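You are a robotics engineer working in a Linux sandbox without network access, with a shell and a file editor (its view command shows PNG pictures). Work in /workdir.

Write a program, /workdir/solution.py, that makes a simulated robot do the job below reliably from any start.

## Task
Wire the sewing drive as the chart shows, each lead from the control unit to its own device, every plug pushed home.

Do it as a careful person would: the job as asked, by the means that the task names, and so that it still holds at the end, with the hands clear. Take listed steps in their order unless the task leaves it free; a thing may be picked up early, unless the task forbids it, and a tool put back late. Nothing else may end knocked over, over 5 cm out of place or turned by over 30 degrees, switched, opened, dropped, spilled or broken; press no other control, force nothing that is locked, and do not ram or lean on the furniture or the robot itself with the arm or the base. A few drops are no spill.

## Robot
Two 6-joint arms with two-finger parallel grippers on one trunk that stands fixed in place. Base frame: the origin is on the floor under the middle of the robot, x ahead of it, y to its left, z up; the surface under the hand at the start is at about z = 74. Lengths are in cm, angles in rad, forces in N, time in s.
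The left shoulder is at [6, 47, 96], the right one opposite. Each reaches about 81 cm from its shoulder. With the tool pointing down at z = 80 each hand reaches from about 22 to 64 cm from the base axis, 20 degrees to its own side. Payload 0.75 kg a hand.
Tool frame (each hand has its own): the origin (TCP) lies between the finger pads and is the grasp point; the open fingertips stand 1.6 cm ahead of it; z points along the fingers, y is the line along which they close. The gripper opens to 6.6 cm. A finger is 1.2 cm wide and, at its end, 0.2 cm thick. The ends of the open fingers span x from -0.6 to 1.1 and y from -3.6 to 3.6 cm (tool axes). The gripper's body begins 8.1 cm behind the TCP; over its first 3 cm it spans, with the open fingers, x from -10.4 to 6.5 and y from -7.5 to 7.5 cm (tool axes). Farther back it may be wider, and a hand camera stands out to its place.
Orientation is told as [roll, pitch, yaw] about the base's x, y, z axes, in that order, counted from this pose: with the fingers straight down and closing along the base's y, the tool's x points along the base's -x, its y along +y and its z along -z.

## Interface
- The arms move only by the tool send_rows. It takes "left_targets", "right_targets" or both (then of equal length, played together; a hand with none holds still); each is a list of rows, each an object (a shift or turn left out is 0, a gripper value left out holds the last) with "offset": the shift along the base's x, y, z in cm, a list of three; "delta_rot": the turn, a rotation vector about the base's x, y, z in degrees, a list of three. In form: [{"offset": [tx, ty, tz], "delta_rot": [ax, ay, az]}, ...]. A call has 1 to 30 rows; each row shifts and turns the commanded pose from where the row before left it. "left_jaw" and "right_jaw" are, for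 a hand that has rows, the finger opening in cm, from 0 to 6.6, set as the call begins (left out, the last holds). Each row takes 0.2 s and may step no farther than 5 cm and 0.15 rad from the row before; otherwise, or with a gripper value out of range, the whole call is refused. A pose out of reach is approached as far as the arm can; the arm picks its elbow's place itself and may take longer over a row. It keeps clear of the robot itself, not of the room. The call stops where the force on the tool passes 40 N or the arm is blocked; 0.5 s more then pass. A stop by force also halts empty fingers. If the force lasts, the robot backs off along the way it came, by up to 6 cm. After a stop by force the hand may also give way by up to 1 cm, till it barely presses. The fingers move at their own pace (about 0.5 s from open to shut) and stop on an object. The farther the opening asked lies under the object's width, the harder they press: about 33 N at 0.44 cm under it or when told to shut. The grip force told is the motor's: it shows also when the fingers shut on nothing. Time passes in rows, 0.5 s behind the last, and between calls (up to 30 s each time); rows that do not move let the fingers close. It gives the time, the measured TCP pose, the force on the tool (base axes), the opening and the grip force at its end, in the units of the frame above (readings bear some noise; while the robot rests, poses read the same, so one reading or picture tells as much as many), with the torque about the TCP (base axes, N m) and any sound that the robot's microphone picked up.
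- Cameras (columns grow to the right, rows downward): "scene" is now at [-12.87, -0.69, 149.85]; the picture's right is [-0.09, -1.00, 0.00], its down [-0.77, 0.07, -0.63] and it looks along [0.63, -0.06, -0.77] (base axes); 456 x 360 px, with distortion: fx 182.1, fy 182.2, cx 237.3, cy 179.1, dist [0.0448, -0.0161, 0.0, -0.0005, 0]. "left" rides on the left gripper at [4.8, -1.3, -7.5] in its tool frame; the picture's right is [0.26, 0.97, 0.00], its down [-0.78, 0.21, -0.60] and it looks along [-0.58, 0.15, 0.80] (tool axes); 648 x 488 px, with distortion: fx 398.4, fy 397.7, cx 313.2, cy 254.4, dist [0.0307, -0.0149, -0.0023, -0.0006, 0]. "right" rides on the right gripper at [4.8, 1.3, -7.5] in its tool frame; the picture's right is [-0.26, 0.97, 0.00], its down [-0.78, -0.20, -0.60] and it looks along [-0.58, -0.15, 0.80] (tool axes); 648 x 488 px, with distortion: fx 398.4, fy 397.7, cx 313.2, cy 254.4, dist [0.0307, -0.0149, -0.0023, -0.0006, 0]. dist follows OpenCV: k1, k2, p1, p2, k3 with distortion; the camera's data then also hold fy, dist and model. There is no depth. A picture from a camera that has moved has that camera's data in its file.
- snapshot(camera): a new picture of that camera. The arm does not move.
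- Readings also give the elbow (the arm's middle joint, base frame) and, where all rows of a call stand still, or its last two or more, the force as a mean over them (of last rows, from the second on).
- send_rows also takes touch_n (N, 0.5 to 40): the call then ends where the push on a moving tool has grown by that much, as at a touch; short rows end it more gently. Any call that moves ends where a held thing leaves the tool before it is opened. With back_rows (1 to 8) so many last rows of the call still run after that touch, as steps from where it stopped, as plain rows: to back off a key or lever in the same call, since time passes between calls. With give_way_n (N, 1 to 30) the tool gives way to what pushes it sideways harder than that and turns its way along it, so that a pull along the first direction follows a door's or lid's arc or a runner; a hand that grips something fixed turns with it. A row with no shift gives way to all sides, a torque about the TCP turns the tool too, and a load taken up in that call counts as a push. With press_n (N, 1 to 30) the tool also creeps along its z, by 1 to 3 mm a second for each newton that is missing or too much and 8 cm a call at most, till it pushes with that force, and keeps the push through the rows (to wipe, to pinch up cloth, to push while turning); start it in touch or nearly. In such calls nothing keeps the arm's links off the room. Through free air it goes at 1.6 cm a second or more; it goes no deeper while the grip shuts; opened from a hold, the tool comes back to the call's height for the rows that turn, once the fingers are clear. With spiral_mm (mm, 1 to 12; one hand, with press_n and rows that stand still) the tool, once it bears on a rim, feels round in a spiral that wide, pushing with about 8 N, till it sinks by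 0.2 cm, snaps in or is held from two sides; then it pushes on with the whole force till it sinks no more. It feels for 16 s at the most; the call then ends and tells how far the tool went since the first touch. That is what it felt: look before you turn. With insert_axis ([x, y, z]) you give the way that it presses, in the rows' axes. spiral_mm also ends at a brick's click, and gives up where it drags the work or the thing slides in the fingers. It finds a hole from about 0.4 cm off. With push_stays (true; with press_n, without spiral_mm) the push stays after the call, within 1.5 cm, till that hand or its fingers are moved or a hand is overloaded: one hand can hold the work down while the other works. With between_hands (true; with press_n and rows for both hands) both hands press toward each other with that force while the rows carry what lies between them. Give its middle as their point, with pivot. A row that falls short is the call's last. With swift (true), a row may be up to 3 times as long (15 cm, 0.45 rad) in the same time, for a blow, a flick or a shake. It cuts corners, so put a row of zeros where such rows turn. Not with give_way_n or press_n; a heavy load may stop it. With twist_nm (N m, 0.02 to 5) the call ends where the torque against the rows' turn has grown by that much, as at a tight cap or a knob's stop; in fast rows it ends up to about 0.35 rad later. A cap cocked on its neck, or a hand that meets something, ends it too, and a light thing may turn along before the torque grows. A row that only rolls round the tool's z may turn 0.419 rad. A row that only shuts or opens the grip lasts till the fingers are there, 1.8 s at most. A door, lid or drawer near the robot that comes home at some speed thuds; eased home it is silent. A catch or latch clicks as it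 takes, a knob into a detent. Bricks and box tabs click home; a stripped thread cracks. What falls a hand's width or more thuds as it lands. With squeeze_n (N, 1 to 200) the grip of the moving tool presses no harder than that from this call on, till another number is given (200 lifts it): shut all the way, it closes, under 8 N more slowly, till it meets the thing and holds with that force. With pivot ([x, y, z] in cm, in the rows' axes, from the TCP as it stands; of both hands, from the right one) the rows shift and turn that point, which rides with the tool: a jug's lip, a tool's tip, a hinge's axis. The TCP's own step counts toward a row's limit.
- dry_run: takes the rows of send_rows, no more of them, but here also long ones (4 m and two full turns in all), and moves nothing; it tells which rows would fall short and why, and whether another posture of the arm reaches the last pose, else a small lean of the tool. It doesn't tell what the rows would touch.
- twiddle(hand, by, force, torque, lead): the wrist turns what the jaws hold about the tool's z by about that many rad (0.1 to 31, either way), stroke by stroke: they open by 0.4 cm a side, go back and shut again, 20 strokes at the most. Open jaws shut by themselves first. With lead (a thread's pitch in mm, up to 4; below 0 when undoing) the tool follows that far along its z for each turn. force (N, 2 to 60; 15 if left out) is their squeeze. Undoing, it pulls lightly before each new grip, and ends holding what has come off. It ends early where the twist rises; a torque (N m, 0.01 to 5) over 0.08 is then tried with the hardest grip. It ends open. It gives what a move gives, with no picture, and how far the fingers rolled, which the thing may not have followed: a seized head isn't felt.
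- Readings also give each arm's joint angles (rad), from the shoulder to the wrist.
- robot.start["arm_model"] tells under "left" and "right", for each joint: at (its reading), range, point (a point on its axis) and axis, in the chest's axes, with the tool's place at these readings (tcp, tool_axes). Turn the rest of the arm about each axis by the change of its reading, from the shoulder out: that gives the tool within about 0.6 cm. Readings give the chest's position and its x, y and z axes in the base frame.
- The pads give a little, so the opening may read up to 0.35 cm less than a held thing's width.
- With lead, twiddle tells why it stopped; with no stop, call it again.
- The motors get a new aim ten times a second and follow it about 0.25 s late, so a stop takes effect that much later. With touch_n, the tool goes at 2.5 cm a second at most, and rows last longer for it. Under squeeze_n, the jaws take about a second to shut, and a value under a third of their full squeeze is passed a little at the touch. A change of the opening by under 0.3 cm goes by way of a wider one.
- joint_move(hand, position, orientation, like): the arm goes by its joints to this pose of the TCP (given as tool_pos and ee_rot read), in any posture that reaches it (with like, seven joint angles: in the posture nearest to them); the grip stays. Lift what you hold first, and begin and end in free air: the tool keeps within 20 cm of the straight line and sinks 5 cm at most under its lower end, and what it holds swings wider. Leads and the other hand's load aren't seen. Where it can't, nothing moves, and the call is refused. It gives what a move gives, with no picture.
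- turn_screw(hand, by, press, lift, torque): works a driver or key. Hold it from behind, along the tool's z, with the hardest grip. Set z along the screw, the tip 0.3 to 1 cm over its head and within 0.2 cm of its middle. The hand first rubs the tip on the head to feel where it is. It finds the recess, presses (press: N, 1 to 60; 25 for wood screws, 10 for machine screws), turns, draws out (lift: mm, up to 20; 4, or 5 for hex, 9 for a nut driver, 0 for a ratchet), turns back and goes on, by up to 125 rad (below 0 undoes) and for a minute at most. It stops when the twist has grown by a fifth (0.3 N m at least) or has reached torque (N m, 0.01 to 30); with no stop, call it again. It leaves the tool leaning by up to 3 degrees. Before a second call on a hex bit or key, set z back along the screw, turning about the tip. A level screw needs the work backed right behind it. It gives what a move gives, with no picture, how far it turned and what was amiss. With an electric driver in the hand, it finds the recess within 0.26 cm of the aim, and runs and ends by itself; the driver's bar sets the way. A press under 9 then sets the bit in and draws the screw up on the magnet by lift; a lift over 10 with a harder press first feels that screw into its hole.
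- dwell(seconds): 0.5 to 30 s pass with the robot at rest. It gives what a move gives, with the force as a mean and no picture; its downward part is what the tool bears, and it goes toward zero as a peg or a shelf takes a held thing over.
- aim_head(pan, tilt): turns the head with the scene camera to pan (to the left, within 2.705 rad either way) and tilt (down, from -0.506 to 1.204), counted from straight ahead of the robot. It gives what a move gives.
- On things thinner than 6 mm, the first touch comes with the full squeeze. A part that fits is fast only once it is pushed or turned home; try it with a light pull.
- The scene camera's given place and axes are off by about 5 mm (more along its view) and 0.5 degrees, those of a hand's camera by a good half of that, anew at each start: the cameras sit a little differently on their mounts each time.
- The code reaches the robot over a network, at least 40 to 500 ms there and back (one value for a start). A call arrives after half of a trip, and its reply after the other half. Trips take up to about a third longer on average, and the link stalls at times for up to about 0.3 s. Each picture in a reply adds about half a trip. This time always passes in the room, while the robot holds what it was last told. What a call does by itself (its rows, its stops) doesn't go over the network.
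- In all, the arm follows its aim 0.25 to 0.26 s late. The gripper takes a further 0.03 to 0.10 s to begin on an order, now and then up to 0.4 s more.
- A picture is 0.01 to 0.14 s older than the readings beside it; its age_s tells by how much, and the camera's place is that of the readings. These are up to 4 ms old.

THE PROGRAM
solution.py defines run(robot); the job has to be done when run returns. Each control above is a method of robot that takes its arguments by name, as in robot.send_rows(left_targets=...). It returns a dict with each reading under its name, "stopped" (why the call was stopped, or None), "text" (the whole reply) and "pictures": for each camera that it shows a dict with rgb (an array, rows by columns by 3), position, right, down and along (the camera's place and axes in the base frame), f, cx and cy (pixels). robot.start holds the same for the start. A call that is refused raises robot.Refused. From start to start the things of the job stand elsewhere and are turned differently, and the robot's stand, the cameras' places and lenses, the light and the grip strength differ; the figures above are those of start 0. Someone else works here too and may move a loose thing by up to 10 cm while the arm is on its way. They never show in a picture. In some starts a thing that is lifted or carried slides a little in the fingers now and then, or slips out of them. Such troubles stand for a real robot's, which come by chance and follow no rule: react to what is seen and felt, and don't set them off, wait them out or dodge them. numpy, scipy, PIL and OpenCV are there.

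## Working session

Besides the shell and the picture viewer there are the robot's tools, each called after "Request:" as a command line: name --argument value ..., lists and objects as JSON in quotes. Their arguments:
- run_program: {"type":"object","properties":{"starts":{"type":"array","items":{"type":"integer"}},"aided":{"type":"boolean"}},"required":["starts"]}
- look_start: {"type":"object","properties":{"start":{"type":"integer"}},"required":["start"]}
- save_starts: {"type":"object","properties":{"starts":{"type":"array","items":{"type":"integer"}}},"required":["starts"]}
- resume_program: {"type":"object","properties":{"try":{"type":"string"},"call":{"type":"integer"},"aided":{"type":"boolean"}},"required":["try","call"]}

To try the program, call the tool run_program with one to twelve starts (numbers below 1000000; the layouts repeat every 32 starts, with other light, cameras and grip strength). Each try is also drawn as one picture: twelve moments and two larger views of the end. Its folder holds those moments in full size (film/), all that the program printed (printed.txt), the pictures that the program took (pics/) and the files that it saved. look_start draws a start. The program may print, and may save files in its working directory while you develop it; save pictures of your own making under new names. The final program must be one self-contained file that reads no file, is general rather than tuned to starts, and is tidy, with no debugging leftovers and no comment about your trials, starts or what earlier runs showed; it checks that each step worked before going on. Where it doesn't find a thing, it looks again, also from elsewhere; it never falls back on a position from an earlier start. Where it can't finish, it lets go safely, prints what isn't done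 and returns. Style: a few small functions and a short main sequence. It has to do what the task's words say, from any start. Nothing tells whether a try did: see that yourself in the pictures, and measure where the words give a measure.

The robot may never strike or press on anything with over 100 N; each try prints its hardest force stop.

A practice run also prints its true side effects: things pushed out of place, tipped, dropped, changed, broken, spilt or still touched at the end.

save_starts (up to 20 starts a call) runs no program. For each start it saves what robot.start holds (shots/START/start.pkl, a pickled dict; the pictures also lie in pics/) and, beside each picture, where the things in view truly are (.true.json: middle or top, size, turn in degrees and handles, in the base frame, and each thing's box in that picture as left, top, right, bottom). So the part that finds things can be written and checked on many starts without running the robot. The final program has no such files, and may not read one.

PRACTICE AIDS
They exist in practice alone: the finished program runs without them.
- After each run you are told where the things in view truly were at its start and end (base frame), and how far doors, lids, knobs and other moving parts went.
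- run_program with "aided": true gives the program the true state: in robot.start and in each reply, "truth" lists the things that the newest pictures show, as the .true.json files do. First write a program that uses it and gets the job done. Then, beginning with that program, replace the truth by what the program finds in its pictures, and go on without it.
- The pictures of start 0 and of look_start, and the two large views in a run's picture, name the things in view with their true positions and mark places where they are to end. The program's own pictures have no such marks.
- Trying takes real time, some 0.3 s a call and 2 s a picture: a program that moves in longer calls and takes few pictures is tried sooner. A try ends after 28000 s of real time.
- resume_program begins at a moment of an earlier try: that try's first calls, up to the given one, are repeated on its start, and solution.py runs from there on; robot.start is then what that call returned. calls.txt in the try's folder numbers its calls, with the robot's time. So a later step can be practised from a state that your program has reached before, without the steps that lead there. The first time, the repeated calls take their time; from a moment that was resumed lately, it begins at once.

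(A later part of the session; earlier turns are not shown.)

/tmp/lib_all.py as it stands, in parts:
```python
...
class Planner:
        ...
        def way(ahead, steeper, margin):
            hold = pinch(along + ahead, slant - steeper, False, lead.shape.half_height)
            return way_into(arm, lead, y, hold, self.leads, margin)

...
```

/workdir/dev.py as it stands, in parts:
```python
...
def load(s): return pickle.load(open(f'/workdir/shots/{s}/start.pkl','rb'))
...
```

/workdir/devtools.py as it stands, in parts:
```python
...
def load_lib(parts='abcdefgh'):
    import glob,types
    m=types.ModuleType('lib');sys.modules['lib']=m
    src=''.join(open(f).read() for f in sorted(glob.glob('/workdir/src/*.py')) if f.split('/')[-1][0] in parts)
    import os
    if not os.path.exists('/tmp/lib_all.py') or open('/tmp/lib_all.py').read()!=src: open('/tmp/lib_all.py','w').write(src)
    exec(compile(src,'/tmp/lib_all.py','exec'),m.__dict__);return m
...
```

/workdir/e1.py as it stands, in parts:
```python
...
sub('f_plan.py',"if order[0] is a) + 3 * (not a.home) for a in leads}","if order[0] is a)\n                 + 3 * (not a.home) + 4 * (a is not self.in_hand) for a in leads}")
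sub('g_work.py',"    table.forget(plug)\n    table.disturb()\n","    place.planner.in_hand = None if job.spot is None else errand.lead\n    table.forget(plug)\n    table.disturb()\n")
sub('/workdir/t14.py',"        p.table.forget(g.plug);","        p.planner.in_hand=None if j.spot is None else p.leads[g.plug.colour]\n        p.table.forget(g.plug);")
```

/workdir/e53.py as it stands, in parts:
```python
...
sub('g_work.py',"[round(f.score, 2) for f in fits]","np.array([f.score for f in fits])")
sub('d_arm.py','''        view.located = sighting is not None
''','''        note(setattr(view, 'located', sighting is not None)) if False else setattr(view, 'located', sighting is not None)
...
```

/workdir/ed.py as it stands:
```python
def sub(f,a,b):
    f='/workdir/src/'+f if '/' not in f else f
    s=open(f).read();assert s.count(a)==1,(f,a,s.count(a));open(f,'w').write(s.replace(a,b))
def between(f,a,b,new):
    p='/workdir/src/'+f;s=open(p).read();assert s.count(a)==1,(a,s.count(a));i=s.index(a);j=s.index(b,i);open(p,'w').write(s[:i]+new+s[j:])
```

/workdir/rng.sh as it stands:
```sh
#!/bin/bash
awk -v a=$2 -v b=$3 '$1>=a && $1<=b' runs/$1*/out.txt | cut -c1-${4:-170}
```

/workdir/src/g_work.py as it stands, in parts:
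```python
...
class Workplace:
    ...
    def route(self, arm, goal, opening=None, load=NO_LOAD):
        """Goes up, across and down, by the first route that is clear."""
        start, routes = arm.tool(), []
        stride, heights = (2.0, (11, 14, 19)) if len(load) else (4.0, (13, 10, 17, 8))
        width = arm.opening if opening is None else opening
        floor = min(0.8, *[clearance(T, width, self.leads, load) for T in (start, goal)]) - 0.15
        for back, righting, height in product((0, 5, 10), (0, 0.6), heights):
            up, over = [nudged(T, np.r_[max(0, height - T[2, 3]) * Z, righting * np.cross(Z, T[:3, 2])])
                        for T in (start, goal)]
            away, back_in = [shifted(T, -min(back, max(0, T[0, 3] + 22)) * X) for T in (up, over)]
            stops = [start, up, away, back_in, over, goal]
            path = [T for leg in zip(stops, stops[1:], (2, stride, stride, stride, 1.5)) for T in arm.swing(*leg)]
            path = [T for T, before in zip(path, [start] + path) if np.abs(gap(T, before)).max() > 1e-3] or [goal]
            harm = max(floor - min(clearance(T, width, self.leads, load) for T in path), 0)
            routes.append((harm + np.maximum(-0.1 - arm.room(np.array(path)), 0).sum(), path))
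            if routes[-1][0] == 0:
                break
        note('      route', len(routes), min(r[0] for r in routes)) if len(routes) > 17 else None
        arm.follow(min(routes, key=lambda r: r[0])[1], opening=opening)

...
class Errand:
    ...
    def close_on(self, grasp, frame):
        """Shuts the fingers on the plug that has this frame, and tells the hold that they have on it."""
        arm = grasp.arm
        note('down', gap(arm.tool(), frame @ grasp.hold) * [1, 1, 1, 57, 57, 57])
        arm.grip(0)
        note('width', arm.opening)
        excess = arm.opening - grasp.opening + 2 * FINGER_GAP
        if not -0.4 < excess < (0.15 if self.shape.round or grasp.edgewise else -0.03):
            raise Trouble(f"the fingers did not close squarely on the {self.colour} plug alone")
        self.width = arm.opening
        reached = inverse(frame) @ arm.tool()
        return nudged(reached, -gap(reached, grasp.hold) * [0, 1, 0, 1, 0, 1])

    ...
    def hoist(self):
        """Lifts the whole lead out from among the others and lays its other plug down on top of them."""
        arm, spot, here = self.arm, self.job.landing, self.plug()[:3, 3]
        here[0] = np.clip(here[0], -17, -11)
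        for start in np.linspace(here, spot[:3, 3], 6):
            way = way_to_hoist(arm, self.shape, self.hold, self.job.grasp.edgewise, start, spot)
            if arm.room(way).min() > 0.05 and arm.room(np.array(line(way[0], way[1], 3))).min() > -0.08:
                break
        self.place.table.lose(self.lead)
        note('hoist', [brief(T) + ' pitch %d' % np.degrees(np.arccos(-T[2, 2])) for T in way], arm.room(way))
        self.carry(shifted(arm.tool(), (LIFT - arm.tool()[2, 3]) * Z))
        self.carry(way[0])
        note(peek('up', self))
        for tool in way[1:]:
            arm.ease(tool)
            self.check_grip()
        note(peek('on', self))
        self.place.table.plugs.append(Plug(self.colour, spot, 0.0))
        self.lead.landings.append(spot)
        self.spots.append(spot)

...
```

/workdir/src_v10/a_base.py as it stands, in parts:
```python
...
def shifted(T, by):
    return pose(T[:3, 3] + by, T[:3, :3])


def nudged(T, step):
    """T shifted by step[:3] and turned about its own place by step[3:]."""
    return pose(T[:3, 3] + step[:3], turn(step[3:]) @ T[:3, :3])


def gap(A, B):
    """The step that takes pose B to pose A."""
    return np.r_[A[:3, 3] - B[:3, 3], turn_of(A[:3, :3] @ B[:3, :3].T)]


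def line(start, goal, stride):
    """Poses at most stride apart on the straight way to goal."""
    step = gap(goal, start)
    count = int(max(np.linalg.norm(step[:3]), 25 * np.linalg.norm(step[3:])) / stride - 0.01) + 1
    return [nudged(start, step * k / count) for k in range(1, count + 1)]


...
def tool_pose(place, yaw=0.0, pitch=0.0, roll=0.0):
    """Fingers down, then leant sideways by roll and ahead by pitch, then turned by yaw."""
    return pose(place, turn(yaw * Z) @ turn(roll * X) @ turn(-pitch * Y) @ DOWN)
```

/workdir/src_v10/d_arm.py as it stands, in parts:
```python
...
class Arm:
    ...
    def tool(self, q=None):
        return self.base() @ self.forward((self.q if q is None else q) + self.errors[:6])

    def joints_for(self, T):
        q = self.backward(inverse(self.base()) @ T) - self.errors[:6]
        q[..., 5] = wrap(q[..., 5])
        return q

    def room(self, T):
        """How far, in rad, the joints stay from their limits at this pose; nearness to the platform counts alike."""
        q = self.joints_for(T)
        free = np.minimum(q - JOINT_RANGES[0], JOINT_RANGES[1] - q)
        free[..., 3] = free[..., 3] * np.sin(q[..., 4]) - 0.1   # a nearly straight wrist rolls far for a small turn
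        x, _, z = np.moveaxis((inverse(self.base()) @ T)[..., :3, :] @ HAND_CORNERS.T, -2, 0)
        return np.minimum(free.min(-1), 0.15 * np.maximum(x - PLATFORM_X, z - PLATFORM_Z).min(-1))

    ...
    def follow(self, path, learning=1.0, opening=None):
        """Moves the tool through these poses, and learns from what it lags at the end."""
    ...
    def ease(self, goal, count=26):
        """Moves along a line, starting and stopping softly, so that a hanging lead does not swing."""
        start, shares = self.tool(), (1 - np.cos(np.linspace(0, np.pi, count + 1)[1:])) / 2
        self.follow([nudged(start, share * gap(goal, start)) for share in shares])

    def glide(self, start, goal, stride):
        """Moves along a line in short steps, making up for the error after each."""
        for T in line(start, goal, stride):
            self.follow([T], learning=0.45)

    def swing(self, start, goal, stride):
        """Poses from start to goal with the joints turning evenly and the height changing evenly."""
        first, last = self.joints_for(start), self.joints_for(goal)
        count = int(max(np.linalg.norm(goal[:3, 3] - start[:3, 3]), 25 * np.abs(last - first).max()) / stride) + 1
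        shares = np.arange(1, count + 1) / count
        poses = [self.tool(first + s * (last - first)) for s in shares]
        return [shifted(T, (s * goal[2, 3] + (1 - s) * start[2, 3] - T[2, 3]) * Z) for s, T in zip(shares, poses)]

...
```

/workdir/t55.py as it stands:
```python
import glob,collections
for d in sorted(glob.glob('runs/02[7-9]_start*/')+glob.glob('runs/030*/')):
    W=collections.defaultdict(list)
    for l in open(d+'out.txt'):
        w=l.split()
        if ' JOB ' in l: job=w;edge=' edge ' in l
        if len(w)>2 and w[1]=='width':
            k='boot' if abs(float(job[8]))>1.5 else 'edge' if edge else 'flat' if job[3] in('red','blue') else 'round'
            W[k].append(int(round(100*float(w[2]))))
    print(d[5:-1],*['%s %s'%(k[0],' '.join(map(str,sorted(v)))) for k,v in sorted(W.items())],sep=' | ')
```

```bash
cd /workdir && for d in runs/034*; do grep -B7 "did not close squarely" $d/out.txt | grep -E "hover fit|width|down" | sed -E 's/ +/ /g' | cut -c1-170 | sed "s#^#${d:9} #"; done; grep -h "hoist \[" runs/034_start{51,83,115}/out.txt | grep -E "^(4[0-9]|6[0-9]|8[0-9]) " ; sed -i "s#glob.glob('runs/02\[7-9\]_start\*/')+glob.glob('runs/030\*/')#glob.glob('runs/03[1-9]_start*/out.txt')#; s#open(d+'out.txt')#open(d)#; s#d\[5:-1\]#d[5:-8]#" t55.py; python t55.py
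```

```text
start115 316 hover fit 0.95 [ 0.03 -0.09 0.04 0.38 0.91 1.9 ] roll 0 vs truth [ 0.5 -0.91 0.04] pitch -0.1 yaw 0.9
start115 320 down [-0.16 0.02 -0.15 0.34 0.27 -0.23]
start115 321 width 2.01
start51 272 hover fit 0.96 [ 0.05 -0.1 0.02 0.78 0.28 2.04] roll 0 vs truth [ 0.5 -0.9 0.02] pitch 0.5 yaw 1.1
start51 276 down [-0.22 0.1 -0.12 0.25 0.31 0.16]
start51 277 width 2.03
start51 289 hover fit 0.97 [-0.02 0.01 0.04 0.77 0.12 0.78] roll 0 vs truth [ 0.52 -0.9 0.04] pitch 0.6 yaw 0.8
start51 293 down [-0.1 0.06 -0.11 0.28 -0.09 0.04]
start51 294 width 2.00
start83 275 hover fit 0.96 [ 0.04 -0.08 0.02 0.74 0.39 2. ] roll 0 vs truth [ 0.49 -0.91 0.02] pitch 0.5 yaw 1.0
start83 279 down [-0.17 -0.05 -0.14 0.22 0.14 0.24]
start83 280 width 2.04
start83 291 hover fit 0.94 [ 0. -0.08 0.01 0.41 0.61 1.46] roll 0 vs truth [ 0.51 -0.94 0.01] pitch 0.1 yaw 0.5
start83 295 down [-0.27 0.12 -0.23 0.28 0.17 0.05]
start83 296 width 2.01
start83 309 hover fit 0.93 [-0.01 0.07 0.01 0.94 -0.5 0.52] roll 0 vs truth [ 0.51 -0.97 0.01] pitch 1.1 yaw 1.5
start83 313 down [ 0.02 0.05 0.06 -0.15 -0.2 0.15]
start83 314 width 1.99
start83 323 hover fit 0.95 [-0.01 0.04 0.02 0.74 0.09 -0.46] roll 0 vs truth [ 0.55 -0.95 0.02] pitch 0.6 yaw 1.5
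start83 327 down [ 0.06 -0.08 0.09 -0.18 -0.62 -0.11]
start83 328 width 2.01
start83 339 hover fit 0.94 [ 0.01 0.08 0.02 0.92 -0.51 -2.87] roll 0 vs truth [ 0.59 -0.9 0.02] pitch 1.1 yaw 1.1
start83 343 down [ 0.03 0.07 0.01 0.04 -0.14 -0.16]
start83 344 width 1.99
start83 427 hover fit 0.90 [ 0.15 0.02 -0.09 0.81 0.21 -0.38] roll 0 vs truth [ 0.18 -0.72 -0.09] pitch 0.8 yaw 1.6
start83 431 down [ 0.07 -0.6 1.15 -1.29 -0.83 -0.4 ]
start83 432 width 0.01
45 hoist ['(-12.7 -21.9 52.5 yaw 180) pitch 80', '(-12.9 -52.4 52.7 yaw 0) pitch 95', '(-7.4 -18.1 31.1 yaw 180) pitch 65'] [0.25 0.32 0.36]
67 hoist ['(-11.3 -45.1 52.8 yaw 180) pitch 80', '(-13.6 4.4 52.8 yaw 0) pitch 95', '(-6.9 -29.9 30.9 yaw 180) pitch 50'] [0.25 0.48 0.29]
45 hoist ['(-12.8 -21.9 52.4 yaw 180) pitch 80', '(-12.9 -52.4 52.6 yaw 0) pitch 95', '(-6.6 -18.1 30.3 yaw 180) pitch 50'] [0.25 0.32 0.45]
47 hoist ['(-12.8 -21.9 52.5 yaw 180) pitch 80', '(-12.9 -52.4 52.7 yaw 0) pitch 95', '(-7.5 -18.1 31.1 yaw 180) pitch 65'] [0.25 0.31 0.37]
67 hoist ['(-10.5 -45.4 52.1 yaw 180) pitch 65', '(-12.8 -52.4 52.7 yaw 0) pitch 95', '(-7.4 -18.1 31.1 yaw 180) pitch 65'] [0.34 0.32 0.36]
88 hoist ['(-9.7 -45.2 52.6 yaw 180) pitch 80', '(-12.9 -52.4 52.7 yaw 0) pitch 95', '(-7.5 -18.1 31.1 yaw 180) pitch 65'] [0.29 0.31 0.36]
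031_start101 | f 186 187 188 188 189 191 | r 136 136 136 136 137 138 139 139
031_start102 | f 187 187 188 189 190 190 199 | r 133 134 135 135 137 137 138 139
031_start104 | b 49 | f 186 188 190 191 193 | r 135 137 137 138 138 138 138 139
031_start106 | f 186 186 188 188 189 190 190 | r 135 135 135 135 137 137 138 139
031_start107 | b 54 | f 189 190 192 192 193 202 217 | r 137 138 139 139 139 140 140 145
031_start109 | b 48 | f 187 188 189 189 189 192 192 | r 134 135 135 136 138 146
031_start110 | e 128 130 189 | f 188 189 190 190 190 191 191 | r 136 136 137 137 138 138 139 139 139
031_start111 | b 59 | f 1 68 189 189 190 190 190 192 193 | r 137 137 138 140 140 140 140 146
031_start96 | f 189 190 191 191 191 191 193 | r 134 136 136 136 136 137 138
031_start97 | e 191 | f 0 185 186 189 189 189 190 193 194 | r 135 136 137 138 138 138 139 140 141 148
031_start98 | b 53 | e 132 188 | f 189 190 191 192 192 | r 137 137 138 139 139 139 140 141 147
031_start99 | b 18 54 | e 127 128 133 187 | f 185 186 187 192 193 | r 136 136 136 137 137 137 138 141
034_start115 | e 126 | f 187 189 190 190 190 191 197 201 | r 135 135 136 137 137 137 137 138 138 139 142 142
034_start48 | f 186 188 188 189 191 | r 132 134 135 137 138 139 139 142
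034_start49 | f 188 189 190 191 191 191 | r 135 135 136 137 137 138 139 139 139
034_start50 | e 129 190 | f 188 188 189 190 192 192 | r 134 134 135 136 137 138 138 139 140
034_start51 | b 49 | e 129 | f 185 187 188 190 192 197 200 203 | r 134 135 136 138 138 138 138 143 147
034_start52 | f 187 187 188 188 191 193 | r 135 135 136 136 137 137 139 140
034_start53 | f 186 188 189 191 191 193 | r 134 135 136 137 137 138 142 145
034_start82 | e 130 189 | f 188 188 190 191 192 | r 135 135 136 137 138 139 140 144
034_start83 | b 49 | f 1 187 187 189 189 190 190 199 199 201 201 204 | r 133 134 135 136 136 137 137 139 144
034_start85 | f 187 188 188 190 191 191 | r 134 135 136 137 139 139 139 139
```

```bash
cd /workdir && ./rng.sh 034_start51 575 716 135 | sed -E 's/ +/ /g' | grep -v "look "
```

```text
578 PEEK on [-10. 12. -1.] y(-21.3 4.7 30.3 y-163 t127) y(-18.7 30.6 0.7 y72 t90)
581 hold fit True 0.63 [ 0.18 0.03 -0.19 0.15 -3.41 -1.14] vs truth [ 2.61 -0.09 -0.11] pitch -2.7 yaw 6.4 1.42
584 hold fit False 0.62 [-0.01 -0.01 0.01 -0.13 -0.34 -0.47] vs truth [ 2.56 0.35 -0.21] pitch -3.1 yaw -11.8 1.42
591 at rim [-0.09 -0. 0.02 0.06 0.12 -0.1 ] room 0.23 [-14.4 14.5 3.7]
592 push 2.00 [-2.7 0.13 0.13 -0.12 -0.05 0.11] [-15.1 13.6 4.2] None False
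593 push 2.00 [-2.35 -0.02 0.07 -0.3 -0.21 -0.08] [-15. 14.1 4.1] None False
594 push 2.00 [-2.09 -0.01 0.06 -0.22 -0.07 -0.04] [-16.1 14.1 2.8] None False
595 push 2.00 [-1.83 -0.06 0.09 -0.24 0.04 0.08] [-19.3 15.9 5.4] None False
596 push 2.00 [-1.77 -0.11 0.02 -0.2 0.34 0.13] [-21.2 17. 5. ] None False
597 push 2.89 [-1.74 -0.12 0.02 -0.2 0.34 0.01] [-22.2 18.7 5.2] None False
598 push 4.68 [-1.62 -0.11 0.02 -0.28 0.2 0.03] [-16. 11.5 3. ] None False
599 push 4.11 [-1.59 -0.12 0.01 -0.33 0.19 0.07] [-16.6 10.5 4.8] None False
600 push 5.85 [-1.51 -0.1 0.01 -0.21 -0.07 -0.2 ] [-21.6 15.6 3.8] None False
601 push 6.54 [-1.36 -0.09 0. 0.02 -0.31 -0.42] [-16.2 9. 1.9] None False
602 push 5.22 [-1.25 -0.1 -0. -0.25 -0.37 -0.35] [-21.2 15.9 3.2] None False
603 push 4.94 [-1.23 -0.1 -0.01 -0.3 -0.38 -0.37] [-18.6 13.4 1.8] None False
604 push 6.95 [-1.08 -0.09 -0.03 -0.45 -0.66 -0.17] [-10.9 3.8 1.1] None False
605 push 5.74 [-1.08 -0.09 -0.04 -0.45 -0.66 -0.17] [-14.4 7.9 2.6] None False
606 push 8.24 [-1.05 -0.09 -0.04 -0.45 -0.65 -0.34] [-24.9 15.1 4.3] None False
607 push 10.06 [-1.01 -0.09 -0.03 -0.3 -0.62 -0.39] [-27. 16.1 3.1] None False
608 push 11.58 [-0.94 -0.08 -0.04 -0.28 -0.91 -0.3 ] [-26.5 15.7 2.7] None False
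609 push 12.14 [-0.92 -0.09 -0.05 -0.28 -0.91 -0.41] [-31.4 17.9 3.3] None False
610 push 14.18 [-0.85 -0.08 -0.02 -0.25 -1.02 -0.41] [-27.5 13.6 1.9] None False
611 TEXT stopped in row 1 (left hand): the force on the tool passed its limit at 40 N (the readings are from after the stop); the co
611 push 14.87 [-0.6 -0.08 -0.08 -0.03 -1.49 -0.43] [-0.6 1.3 -1. ] stopped False
612 TEXT stopped in row 3 (left hand): the force on the tool passed its limit at 40 N (the readings are from after the stop); the co
612 push 11.87 [-0.1 -0.14 -0.14 -0.06 -1.1 -0.23] [10. -9.3 -2. ] stopped False
614 hold fit False 0.68 [-0.06 0.01 0.02 -0.08 -1.33 0.18] vs truth [ 2.69 0.17 -0.18] pitch -3.5 yaw -6.7 1.42
615 pull 2.00 [-0.19 -0.06 -0.03 -0.28 -1.1 0.28] [11.2 -8.2 -9.4] None False
616 pull 4.37 [-0.24 0.01 0.03 -0.43 -0.43 -0. ] [-1.3 5.6 -9.1] None False
617 pull 5.65 [-0.25 0.04 0.06 -0.39 -0.13 -0.08] [-1.9 7. -9.5] None False
618 pull 7.72 [-0.27 0.05 0.05 -0.56 0.13 -0.11] [ 2.3 4.8 -9.9] None False
619 pull 9.80 [-0.31 0.07 0.04 -0.39 0.4 -0.04] [ 9.4 0. -8.6] None False
620 pull 11.20 [-0.33 0.06 0.04 -0.52 0.49 -0.19] [17.1 -6. -8.9] None False
621 pull 13.34 [-0.37 0.04 0.06 -0.51 0.67 -0.17] [16.2 -2.1 -8.2] None False
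622 pull 14.75 [-0.45 0.07 0.04 -0.29 1.18 -0.05] [24.3 -8.2 -7.7] None False
623 pull 15.29 [-1.07 -0.09 -0.07 -0.01 2.23 -0.41] [15.9 -1.1 -2.9] None False
624 pull 12.29 [-1.53 -0.23 -0.16 -0.2 2.78 -0.09] [ 25.5 -12.2 -4.4] None False
625 pull 9.29 [-1.7 -0.25 -0.2 -0.17 2.37 -0.05] [ 26.2 -14.9 -6.3] None False
626 pull 7.52 [-1.77 -0.24 -0.22 -0.24 2.19 -0.15] [ 24.9 -18. -7.3] None False
627 pull 8.09 [-1.99 -0.29 -0.2 -0.26 2.24 0.14] [ 23.8 -13.6 -6.3] None False
628 pull 5.15 [-2.03 -0.3 -0.22 -0.3 1.88 0.27] [ 22.3 -16.3 -6.9] None False
629 pull 6.64 [-2.11 -0.32 -0.26 -0.52 1.6 0.41] [ 23.2 -15.9 -6.4] None False
630 pull 7.07 [-5.36 -2.83 -0.54 -0.38 2.28 -2.72] [ 11.5 -14.5 -6.4] None False
635 hold fit False 0.94 [ 0.32 0.05 0.05 0.49 -14.1 0.38] vs truth [ 2.58 -0.27 -0.06] pitch -5.7 yaw 7.0 1.38
642 at rim [ 0.01 -0.02 -0.03 0.14 0.17 -0.05] room 0.00 [-18. 15.4 3.2]
643 push 2.00 [-2.42 0.2 0.24 -0.08 -0.53 0.31] [-20. 15.4 3.9] None False
644 push 2.00 [-1.9 0.16 0.2 -0.07 -0.54 0.33] [-21.7 17.9 3.4] None False
645 push 2.00 [-1.76 0. -0.01 0.06 -0.01 0.25] [-25.3 20.1 4.9] None False
646 push 2.00 [-1.61 -0.06 -0.1 0.06 -0.02 0.26] [-25.3 20.9 5.6] None False
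647 push 2.00 [-1.4 -0.06 -0.14 0.02 -0.13 0.37] [-24.8 18.7 4.1] None False
648 push 2.00 [-1.12 -0.08 -0.14 0.03 -0.25 0.15] [-24.3 18.8 3.4] None False
649 push 2.00 [-1.06 -0.12 -0.18 0.18 0.16 0.19] [-20.9 15.6 5.1] None False
650 push 2.97 [-1.02 -0.17 -0.27 -0.1 -0.03 0.26] [ 7.4 -8.2 2. ] None False
651 push 4.35 [-0.99 -0.19 -0.39 -0.3 -0.28 0.11] [-1.6 -3.6 2.2] None False
652 push 6.01 [-0.99 -0.19 -0.38 -0.19 -0.27 0.07] [-29.8 18.9 3.7] None False
653 push 8.51 [-0.97 -0.2 -0.39 0.04 -0.36 0.1 ] [-21.9 10.1 3.5] None False
654 push 10.67 [-0.94 -0.23 -0.41 0.06 -0.54 0.27] [-30. 16.4 5.3] None False
655 push 12.25 [-0.88 -0.26 -0.37 0.07 -0.76 0.39] [-9.2 -2.6 3.8] None False
656 push 13.31 [-0.86 -0.27 -0.4 0.08 -0.82 0.39] [-18.9 5.1 3.7] None False
657 push 15.27 [-0.77 -0.3 -0.42 -0.02 -1.06 0.6 ] [-24.9 9.1 6. ] None False
658 push 15.56 [-0.65 -0.3 -0.44 -0.22 -1.36 0.73] [-7.2 -8.2 3.3] None False
659 push 15.09 [-0.64 -0.3 -0.45 -0.21 -1.47 0.73] [-19.1 4. 5.7] None False
660 TEXT stopped in row 1 (left hand): the force on the tool passed its limit at 40 N (the readings are from after the stop); the co
660 push 17.27 [-0.68 -0.21 -0.39 0.22 -1.21 0.58] [-9.7 9.6 3.5] stopped False
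661 TEXT stopped in row 3 (left hand): the force on the tool passed its limit at 40 N (the readings are from after the stop); the co
661 push 14.27 [-0.67 -0.18 -0.35 0.3 -1.43 0.52] [-17.4 15.5 1.6] stopped False
663 hold fit False 0.91 [-0.33 -0.03 0.35 0.12 -4.12 0.51] vs truth [ 2.77 -0.11 -0.02] pitch -2.8 yaw -0.2 1.38
664 TEXT left hand out of reach, approached as far as the arm can: row 4 (row 4: joint 2 at its end (1 is at the shoulder); short by
664 pull 2.00 [-1.11 0.1 -0.03 -0.23 -4.17 1.86] [-12.8 12. -2.1] stopped False
665 pull 2.00 [-1.42 0.22 0.32 -0.6 -2.46 1.17] [-10.5 11.6 -5. ] None False
666 pull 2.00 [-1.44 0.32 0.47 -0.56 -1.89 0.96] [ 3.3 1.3 -7.4] None False
667 pull 3.90 [-1.45 0.37 0.57 -0.75 -1.38 0.95] [-8.5 11.3 -6.9] None False
668 TEXT left hand out of reach, approached as far as the arm can: row 1 (row 1: joint 2 at its end (1 is at the shoulder); short by
668 pull 6.13 [-1.46 0.37 0.58 -0.87 -1.33 0.94] [-7.3 9.4 -7.5] stopped False
669 TROUBLE the yellow plug does not come out of its socket
672 TEXT stopped in row 5 (left hand): the force on the tool passed its limit at 40 N (the readings are from after the stop); the co
676 home fit yellow 8.40 0.78 [ -1.28 -0.04 -0.34 -11.89 -1.28 -0.77] vs truth [ 2.51 -0.06 -0.21] pitch -0.4 yaw 1.6
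679 home fit yellow 8.40 0.78 [-1.6 0.02 -0.01 -5.2 0.25 -1.2 ] vs truth [ 2.82 -0.12 0.12] pitch 1.2 yaw 2.2
679 CHECKPOINT cpu 50
679 plugs [('y', '(-17.0 32.0 0.8 yaw 80)', 0.0)]
679 JOB right yellow cost 9.8 grasp 2.0 -0.55 pitch 40 lean 0.0 from (-3.1 8.4 3.2 yaw -1) spot False landing False to 8.40
682 hover fit 0.72 [-0.18 0.11 0.12 -2.06 0.44 0.6 ] roll 0 vs truth [ 2.99 -0.23 0.24] pitch 1.6 yaw 1.6
686 down [-0.24 0.13 -0.05 0.07 0.22 0.33]
687 width 1.47
688 hold fit False 0.72 [ 0.25 -0.06 -0.17 -0.51 -6.45 0.26] vs truth [ 2.73 -0.17 0.02] pitch -5.6 yaw -1.1 1.47
689 push 2.00 [-1.43 0.21 0.01 -0.41 -3.51 0.12] [-17.6 -17.9 5.7] None False
690 push 2.54 [-1.32 0.19 -0.03 -0.44 -2.22 0.19] [-15.6 -15. 4. ] None False
691 push 2.32 [-1.23 0.19 -0.01 -0.31 -1.49 0.06] [-19.8 -18.7 4.1] None False
692 push 2.69 [-1.23 0.19 -0.04 -0.81 -0.87 -0. ] [-13.2 -9.9 4.1] None False
693 push 5.04 [-1.22 0.22 -0.1 -0.72 -0.77 0.06] [-17.1 -14.1 2.6] None False
694 push 7.29 [-1.18 0.21 -0.11 -0.81 -0.78 0.17] [-7.8 0.9 1.3] None False
695 push 9.01 [-1.05 0.19 -0.09 -0.91 -1.01 0.33] [-10.1 -0.9 1. ] None False
696 push 8.17 [-1.03 0.16 -0.09 -1. -1.02 0.32] [-15.7 -7. 1.1] None False
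697 push 10.15 [-0.96 0.16 -0.09 -0.96 -1.04 0.58] [-18.4 -7.4 1.6] None False
698 push 10.87 [-0.91 0.18 -0.08 -0.81 -1.14 0.44] [-18.6 -6.2 0.5] None False
699 push 12.09 [-0.69 0.15 -0.04 -1. -1.36 0.94] [-27.2 -17.5 1.3] None False
700 push 9.19 [-0.68 0.12 -0.03 -0.9 -1.35 0.83] [-12.9 -4.7 1.1] None False
701 push 11.45 [-0.59 0.16 -0.02 -1. -1.38 1.05] [-27.1 -17.1 1.3] None False
702 push 11.61 [-0.47 0.13 -0.01 -1.09 -1.49 0.99] [-29.1 -18.6 1.7] None False
703 push 11.25 [-0.45 0.12 -0.01 -1.09 -1.49 0.99] [-26.9 -17.9 1.5] None False
704 push 13.24 [-0.36 0.15 -0.02 -1.14 -1.52 1.13] [-28.6 -17.5 1.1] None False
705 push 13.40 [-0.07 0.15 -0.03 -1.19 -1.71 1.21] [-29.8 -20.1 0.8] None False
706 push 10.40 [ 0.03 0.13 -0.01 -1.14 -1.81 0.96] [-23.2 -13. 1.9] None True
710 home fit yellow 8.40 0.67 [ 0.14 0.01 -0.04 7.92 -0.56 0.78] vs truth [ 2.58 -0.03 -0.07] pitch -1.6 yaw -3.7
711 HOME yellow 8.40 PEEK done [16. 18. -6.] y(0.2 8.3 3.2 y178 t89) y(-17.9 30.0 0.7 y77 t90)
713 CHECKPOINT cpu 51
716 plugs [('y', '(-19.3 29.0 0.8 yaw 80)', 0.85)]
716 JOB left yellow cost 0.3 grasp 0.1 -0.10 pitch 20 lean 0.0 from (-19.3 29.0 0.8 yaw 80) spot False landing False to 37.00
```

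```bash
cd /workdir && cat > t59.py <<'E'
import glob,re,sys,numpy as np
tot=0
for d in sorted(sum([glob.glob('runs/%s_start*/out.txt'%p) for p in sys.argv[1:]],[])):
    seq=[];cur=None;job=None
    def flush():
        global tot
        if job and seq:
            tot+=1
            if len(seq)>1 or not seq[0][-1][4]:
                print(d[5:-8],job[0],job[2][0],job[3],'to',job[-1],' > '.join('%s n%d x%.2f F%.0f%s%s'%(s[0][0],len(s),s[-1][2],max(a[1] for a in s),' stop'*sum(a[3] for a in s),' SNAP'*s[-1][4]) for s in seq),home)
    for l in open(d):
        w=l.split()
        if ' JOB ' in l: flush();job=w;seq=[];cur=None;home=''
        elif len(w)>2 and w[1] in('push','pull'):
            x=float(l.split('[')[1].split()[0]);e=(w[1],float(w[2]),x,'stopped' in l,w[-1]=='True')
            if cur!=w[1]: seq.append([]);cur=w[1]
            seq[-1].append(e)
        elif 'TEXT' not in l:
            cur=None
            if ' HOME ' in l: home='HOME'
            if 'TROUBLE the' in l: home=l.split('TROUBLE')[1][:40].strip()
    flush()
print(tot)
E
python t59.py 029 030 031 034
```

```text
029_start72 111 r blue to -20.00 push n5 x-1.22 F9 > pull n1 x-1.91 F2 > push n10 x-0.04 F8 SNAP HOME
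030_start75 736 l blue to 0.00 pull n8 x-2.73 F9 > push n7 x-0.17 F8 SNAP HOME
031_start106 335 l red to 22.50 push n15 x-0.01 F13 stop stop HOME
031_start107 262 l green to -4.20 push n23 x0.11 F11 stop stop HOME
031_start110 676 r red to 4.20 push n1 x-0.42 F2 > pull n4 x-2.22 F7 > push n4 x-1.16 F9 > pull n1 x-2.41 F2 > push n9 x-0.31 F13 SNAP HOME
031_start97 731 r white to -8.40 push n12 x0.07 F18 HOME
031_start97 774 l yellow to 8.40 push n10 x0.20 F15 HOME
031_start98 355 l blue to -20.00 push n15 x0.11 F14 HOME
034_start48 353 l yellow to 8.40 push n14 x-0.96 F12 stop stop > pull n9 x-3.79 F18 > push n16 x-1.19 F12 stop stop > pull n9 x-3.78 F4 the yellow plug sits too awkwardly in t
034_start51 561 l yellow to 8.40 push n21 x-0.10 F15 stop stop > pull n16 x-5.36 F15 > push n19 x-0.67 F17 stop stop > pull n5 x-1.46 F6 stop stop the yellow plug does not come out of it
388
```

```bash
cd /workdir && ./rng.sh 034_start48 353 520 125 | sed -E 's/ +/ /g; s/None False//' | grep -v -E "look |pull|TEXT|plugs|CHECK|PEEK (up|on)|hoist"
```

```text
353 JOB left yellow cost 7.2 grasp 3.4 -0.95 pitch 10 lean 0.0 crossed from (-13.6 20.7 0.8 yaw 90) spot False landing (-
355 hover fit 0.85 [ 0.03 -0.05 0.05 -0.07 2.52 2.05] roll 0 vs truth [ 2.05 -0.01 0. ] pitch 0.0 yaw -0.1
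359 down [-0.06 0.07 -0.04 -0.09 0.03 0.29]
360 width 1.42
371 hold fit True 0.74 [ 0.07 -0.03 0.01 0.17 -1.31 -0.89] vs truth [ 0. -0.09 -0.05] pitch -1.3 yaw 0.9 1.41
374 hold fit True 0.84 [-0.02 0. 0. 0.14 -0.89 -0.44] vs truth [ 0.03 -0.15 0.08] pitch 1.4 yaw 8.9 1.41
381 at rim [-0.05 0.04 0.03 0.18 0.28 -0.3 ] room 0.39 [-7.4 9.6 3.3]
382 push 2.00 [-2.41 0.05 0.16 -0.34 -0.28 0.03] [-11.3 11.6 3.4] 
383 push 2.00 [-1.99 -0.01 0.15 -0.33 -0.29 0.22] [-13.5 13.3 2.6] 
384 push 2.00 [-1.88 -0.12 0.05 -0.16 -0.15 -0.03] [-15.2 14.9 3.8] 
385 push 2.00 [-1.88 -0.17 -0.04 -0.17 -0.04 -0.09] [-15.8 16.4 4. ] 
386 push 4.32 [-1.82 -0.18 -0.05 -0.06 0.03 -0.06] [-10.8 7.7 2.8] 
387 push 5.54 [-1.77 -0.21 -0.11 -0.24 0. 0.2 ] [-9.5 4.4 4. ] 
388 push 6.78 [-1.2 0.02 0.06 -0.29 -0.56 0.06] [-16.6 13. 2.8] 
389 push 3.78 [-1.15 -0.06 -0.03 -0.19 -0.43 -0.03] [-18.5 18.3 4.2] 
390 push 5.04 [-1.14 -0.09 -0.06 -0.26 -0.26 -0.21] [-15.3 11.4 4.8] 
391 push 7.44 [-1.13 -0.08 -0.07 -0.26 -0.26 -0.15] [-16.6 9.1 4.1] 
392 push 9.68 [-1.06 -0.1 -0.06 -0.25 -0.31 -0.15] [-17.8 8.2 2.7] 
393 push 10.39 [-1.02 -0.1 -0.06 -0.24 -0.43 -0.15] [-23.4 13.3 3.8] 
394 push 11.82 [-0.98 -0.19 -0.12 0.06 -0.52 -0.39] [ 2.4 -2.6 1.6] stopped False
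395 push 8.82 [-0.96 -0.25 -0.2 0.66 -0.06 -0.68] [ 10.1 -10.7 2.3] stopped False
397 hold fit False 0.93 [-0.03 0.06 0.1 0.22 -4.37 1.83] vs truth [ 0.01 0.05 -0.01] pitch -3.9 yaw -2.6 1.36
411 hold fit True 0.87 [ 0. -0. 0.1 -0.01 -3.13 0.83] vs truth [ 0.02 0.1 -0.12] pitch -6.5 yaw -8.9 1.37
418 at rim [-0.07 0.04 -0.01 0.03 0.12 0.14] room 0.29 [-6.9 6.4 2.7]
419 push 2.00 [-2.67 0.06 0.04 -0.08 -0.39 0.31] [-5.5 4.5 2.8] 
420 push 2.00 [-2.1 0.05 0.01 -0.18 -0.62 0.43] [-14.1 14.5 2.8] 
421 push 2.00 [-1.81 0.03 0.03 -0.06 -0.17 0.47] [-18.8 18.1 4.1] 
422 push 2.00 [-1.82 -0.01 -0.06 0.12 0.11 0.49] [-19.6 19. 5.2] 
423 push 4.50 [-1.73 -0.05 -0.09 0.17 0.21 0.9 ] [-11. 6.1 4.7] 
424 push 4.91 [-1.72 -0.05 -0.1 0.23 0.21 0.91] [-23.5 20.3 5. ] 
425 push 7.13 [-1.47 -0.03 -0.07 0.12 -0.13 0.9 ] [-21.7 16.6 3.7] 
426 push 4.13 [-1.36 -0.06 -0.1 0.36 -0.08 0.92] [-22.8 19.5 4. ] 
427 push 4.00 [-1.34 -0.11 -0.13 0.24 0.09 0.92] [-24. 21.8 7.1] 
428 push 6.11 [-1.31 -0.12 -0.14 0.3 0.37 1.16] [-12.8 6.6 5.3] 
429 push 7.64 [-1.28 -0.11 -0.16 0.36 0.25 1.22] [-28.2 22.1 6.1] 
430 push 9.56 [-1.19 -0.11 -0.19 0.47 0.08 1.34] [-13. 4.4 6.7] 
431 push 9.64 [-1.18 -0.11 -0.19 0.47 -0.04 1.33] [-22. 13.5 5.9] 
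432 push 12.10 [-1.19 -0.17 -0.14 0.53 0.08 1.23] [ 6.5 -6.4 2.5] stopped False
433 push 9.10 [-1.18 -0.08 -0.14 0.77 0.09 1.01] [-26.8 18. 5.1] 
434 push 11.32 [-1.19 -0.13 -0.13 0.88 0.08 0.96] [ 5.1 -2.3 1.6] stopped False
436 hold fit False 0.90 [-0.03 0.01 0.05 0.15 -2.93 0.15] vs truth [ 0.06 0.11 -0.08] pitch -4.5 yaw -5.8 1.37
447 TROUBLE the yellow plug sits too awkwardly in the fingers
448 put down (-9.0 14.2 0.8 yaw -90)
456 JOB left yellow cost 3.7 grasp 0.3 -0.10 pitch 35 lean 0.0 from (-14.8 38.7 0.8 yaw 59) spot False landing (-12.0 28
458 hover fit 0.92 [ 0.02 0.03 -0.05 0.02 -1.06 -0.15] roll 0 vs truth [1.99 0.02 0. ] pitch -0.5 yaw 0.1
462 down [ 0.03 0.03 -0.01 -0.02 -0.05 0.05]
463 width 1.38
473 hold fit False 0.89 [-0.07 0.03 -0.04 -0.11 -0.15 -0.1 ] vs truth [ 1.92 -0.03 -0.02] pitch -0.3 yaw 0.9 1.38
476 hold fit True 0.92 [ 0.01 0. -0.02 -0.01 -0.24 0.43] vs truth [ 1.9 -0.04 -0.05] pitch -0.9 yaw 0.3 1.38
483 at rim [-0.03 -0.05 0.03 -0.05 -0.07 0.05] room 0.38 [-7.9 14.9 3.5]
484 push 2.00 [-2.43 0.1 0.03 0.26 -0.28 -0.19] [-7.7 13.6 3.6] 
485 push 2.00 [-1.94 0.09 0.04 0.25 -0.14 -0.3 ] [-8.9 14.8 4.2] 
486 push 2.00 [-1.63 0.07 0.05 0.13 0.02 0.05] [-11.2 16.1 4.1] 
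487 push 2.00 [-1.19 0.04 0.04 0.14 0.03 0.17] [-12.9 17.5 6. ] 
488 push 2.00 [-1.1 0. 0. 0.11 0.2 0.47] [-15.3 19.6 7. ] 
489 push 2.32 [-1.06 -0.01 -0.02 0.19 0.33 0.48] [-17. 21.4 7.5] 
490 push 3.66 [-1.03 -0.02 -0.05 0.34 0.3 0.46] [-17.6 20.5 7.2] 
491 push 5.38 [-1.02 -0.01 -0.06 0.44 0.32 0.47] [-18. 19.3 5.5] 
492 push 7.64 [-0.97 -0.01 -0.05 0.36 0.18 0.57] [-12.1 4.2 5.6] 
493 push 9.05 [-0.94 0.01 -0.04 0.37 0.13 0.57] [-15.1 8.8 4.7] 
494 push 10.77 [-0.89 0.03 -0.05 0.5 -0.02 0.4 ] [-18.6 11.5 4.9] 
495 push 11.96 [-0.6 0.13 -0.06 0.9 -0.27 -0.29] [-17.1 9.1 1.9] 
496 push 8.96 [-0.53 0.08 -0.08 0.92 -0.38 -0.35] [-18.2 14.8 3.9] 
497 push 9.66 [-0.34 0.11 -0.09 1.11 -0.58 -0.6 ] [-19.1 16.6 2. ] 
498 push 7.36 [-0.23 0.08 -0.08 1.06 -0.59 -0.4 ] [-14.9 11.4 3.9] 
499 push 7.35 [-0.23 0.08 -0.08 0.96 -0.6 -0.46] [-18.8 16.2 4.1] 
500 push 9.62 [-0.06 0.12 -0.07 0.97 -0.58 -0.69] [-16.5 11. 4.6] None True
504 home fit yellow 8.40 0.87 [-0.06 0.07 0. -7.61 -0.27 -0. ] vs truth [ 1.96 -0.07 0.02] pitch 0.7 yaw -0.0
505 HOME yellow 8.40 PEEK done [ 9. -16. -8.] y(-0.6 8.4 3.2 y-180 t91) y(-12.3 26.5 0.7 y58 t90)
507 JOB left yellow cost 0.4 grasp 0.1 -0.10 pitch 20 lean 0.0 from (-12.7 25.7 0.8 yaw 59) spot False landing False to 
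509 hover fit 0.95 [-0.09 -0.07 0.04 0.35 -0.32 -1.63] roll 0 vs truth [-0.04 -0.07 0.09] pitch -0.5 yaw 0.4
513 down [-0. 0.11 -0.08 -0.01 0.11 0.06]
514 width 1.32
517 hold fit False 0.95 [ 0.02 0.03 -0. 0.06 -0.75 0.31] vs truth [ 0.08 0.06 -0.04] pitch -0.6 yaw -0.8 1.32
520 hold fit True 0.95 [ 0.01 -0.03 0.01 -0.06 -0.55 -0.2 ] vs truth [0.01 0. 0.06] pitch 0.8 yaw -1.4 1.32
```

```bash
cd /workdir && python - <<'E'
from ed import *
sub('g_work.py',""" and arm.room(np.array(line(way[0], way[1], 3))).min() > -0.08:""",":")
sub('a_base.py','''def gap(A, B):''','''def righted(T, share):
    """A tool's pose with the fingers turned part of the way toward straight down."""
    return nudged(T, np.r_[0, 0, 0, share * np.cross(Z, T[:3, 2])])


def gap(A, B):''')
sub('g_work.py','''            up, over = [nudged(T, np.r_[max(0, height - T[2, 3]) * Z, righting * np.cross(Z, T[:3, 2])])
                        for T in (start, goal)]
''','''            up, over = [shifted(righted(T, righting), max(0, height - T[2, 3]) * Z) for T in (start, goal)]
''')
sub('d_arm.py','''        """Moves along a line, starting and stopping softly, so that a hanging lead does not swing."""
        start, shares = self.tool(), (1 - np.cos(np.linspace(0, np.pi, count + 1)[1:])) / 2
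        self.follow([nudged(start, share * gap(goal, start)) for share in shares])
''','''        """Moves along a line, starting and stopping softly, so that a hanging lead does not swing.

        The fingers dip on the way as far as the wrist needs to stay bent.
        """
        start, shares = self.tool(), (1 - np.cos(np.linspace(0, np.pi, count + 1)[1:])) / 2
        paths = [[righted(nudged(start, s * gap(goal, start)), dip * np.sin(np.pi * s)) for s in shares]
                 for dip in (0, 0.15, 0.3, 0.45)]
        self.follow(max(paths, key=lambda path: min(self.room(np.array(path)).min(), 0.12)))
''')
sub('g_work.py',"else -0.03):","else 0.5 * abs(grasp.lean) - 0.03):")
E
cat > t58.py <<'E'
from devtools import *
import glob,gzip,re
L=load_lib()
for d in sorted(glob.glob('runs/029_start*/')+glob.glob('runs/03[014]_start*/')):
    cks=sorted(glob.glob(d+'ck_*.pkl'))
    p=pickle.load(gzip.open(cks[0],'rb'))
    out=[]
    for l in open(d+'out.txt'):
        if ' JOB ' in l: arm=p.arms[l.split()[2]=='right']
        if ' hoist [' in l:
            W=[]
            for m in re.finditer(r'\(([-\d.]+) ([-\d.]+) ([-\d.]+) yaw (-?\d+)\) pitch (\d+)',l):
                x,y,z,yaw,pitch=map(float,m.groups())
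                if pitch<90: yaw+=180
                W.append(L.tool_pose((x,y,z),np.radians(yaw),np.radians(pitch)))
            for a,b in zip(W,W[1:]):
                sh=(1-np.cos(np.linspace(0,np.pi,27)[1:]))/2
                P=[np.array([L.righted(L.nudged(a,s*L.gap(b,a)),dip*np.sin(np.pi*s)) for s in sh]) for dip in (0,.15,.3,.45)]
                r=np.array([arm.room(x).min() for x in P]);q=np.array([np.abs(np.diff(arm.joints_for(x),axis=0)).max() for x in P])
                k=np.argmax(np.minimum(r,.12))
                if r[0]<0.02 or r[k]<0.08 or q[k]>.3: print(d[5:-1],l.split()[0],r,q,k)
E
python t58.py
```

```text
029_start65 359 [-0.13 -0.06  0.03  0.1 ] [0.25 0.22 0.19 0.17] 3
029_start65 359 [0.01 0.06 0.11 0.15] [0.12 0.12 0.11 0.12] 3
029_start66 575 [0.01 0.06 0.11 0.18] [0.47 0.36 0.34 0.34] 3
029_start72 590 [0.08 0.13 0.19 0.25] [0.44 0.33 0.32 0.33] 1
029_start73 287 [-0.02  0.04  0.1   0.17] [0.28 0.22 0.18 0.17] 3
029_start73 287 [0.   0.06 0.13 0.19] [0.23 0.19 0.18 0.19] 2
029_start73 459 [-0.15 -0.08 -0.02  0.04] [0.37 0.3  0.27 0.25] 3
029_start79 283 [-0.08 -0.02  0.06  0.13] [0.32 0.24 0.22 0.23] 3
030_start70 558 [-0.07 -0.03  0.02  0.09] [0.72 0.41 0.35 0.35] 3
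030_start76 379 [0.01 0.07 0.15 0.22] [0.3  0.22 0.2  0.21] 2
031_start101 507 [-0.03  0.02  0.08  0.15] [0.33 0.24 0.22 0.22] 3
031_start104 378 [0.14 0.19 0.25 0.31] [0.38 0.3  0.29 0.31] 0
031_start106 534 [0.01 0.07 0.13 0.18] [0.19 0.15 0.12 0.12] 2
031_start107 82 [0.   0.05 0.11 0.18] [0.35 0.26 0.21 0.18] 3
031_start109 72 [-0.04  0.01  0.07  0.12] [0.26 0.22 0.21 0.21] 3
031_start109 424 [-0.11 -0.04  0.03  0.11] [0.29 0.21 0.19 0.18] 3
031_start110 70 [0.08 0.08 0.08 0.08] [0.14 0.14 0.14 0.14] 3
031_start110 186 [0.01 0.07 0.13 0.2 ] [0.29 0.21 0.19 0.19] 2
031_start111 170 [-0.1  -0.04  0.04  0.11] [0.33 0.24 0.22 0.23] 3
031_start111 458 [-0.    0.07  0.15  0.22] [0.19 0.16 0.17 0.18] 2
031_start98 454 [-0.15 -0.08 -0.05 -0.01] [2.24 0.67 0.4  0.3 ] 3
031_start98 476 [0.   0.06 0.13 0.19] [0.2  0.16 0.15 0.15] 2
031_start99 329 [-0.04 -0.01  0.02  0.07] [0.82 0.43 0.28 0.22] 3
034_start115 47 [0.01 0.13 0.17 0.22] [0.6  0.25 0.19 0.2 ] 1
034_start115 47 [-0.1   0.06  0.22  0.24] [5.03 0.44 0.23 0.22] 2
034_start115 67 [-0.1   0.06  0.22  0.24] [5.04 0.44 0.23 0.22] 2
034_start115 88 [-0.1   0.06  0.22  0.24] [5.03 0.44 0.23 0.22] 2
034_start48 562 [-0.    0.05  0.12  0.19] [0.22 0.18 0.18 0.19] 3
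034_start51 45 [-0.09  0.07  0.22  0.24] [4.91 0.42 0.23 0.22] 2
034_start82 295 [0.01 0.17 0.24 0.28] [0.53 0.31 0.28 0.29] 1
034_start83 45 [0.02 0.13 0.18 0.22] [0.6  0.24 0.19 0.2 ] 1
034_start83 45 [0.02 0.22 0.24 0.26] [0.6  0.27 0.22 0.23] 1
```

```bash
cd /workdir && python - <<'E'
from ed import *
sub('d_arm.py','''        paths = [[righted(nudged(start, s * gap(goal, start)), dip * np.sin(np.pi * s)) for s in shares]
                 for dip in (0, 0.15, 0.3, 0.45)]
        self.follow(max(paths, key=lambda path: min(self.room(np.array(path)).min(), 0.12)))
''','''        dips = np.arange(4) * 0.15
        paths = np.array([[righted(nudged(start, s * gap(goal, start)), dip * np.sin(np.pi * s)) for s in shares]
                          for dip in dips])
        self.follow(paths[np.argmax(np.minimum(self.room(paths).min(1), 0.12) - 0.1 * dips)])
''')
E
python build.py; python -c "
from devtools import *
import gzip,glob
L=load_lib()
p=pickle.load(gzip.open(sorted(glob.glob('runs/034_start115/ck_*.pkl'))[0],'rb'));a=p.arms[1]
a.q=a.joints_for(L.tool_pose((-12.9,-52.4,52.7),0,np.radians(95)))
a.follow=lambda path:print(a.room(path),L.gap(path[-1],g))
g=L.tool_pose((-7.5,-18.1,31.1),0,np.radians(65));a.ease(g)
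"
```

```text
1949 lines, longest 120
[0.31 0.31 0.29 0.28 0.26 0.25 0.23 0.22 0.22 0.22 0.23 0.24 0.26 0.28 0.28 0.27 0.27 0.27 0.28 0.29 0.31 0.33 0.34 0.35 0.36 0.36] [ 0.  0.  0.  0. -0. -0.]
```

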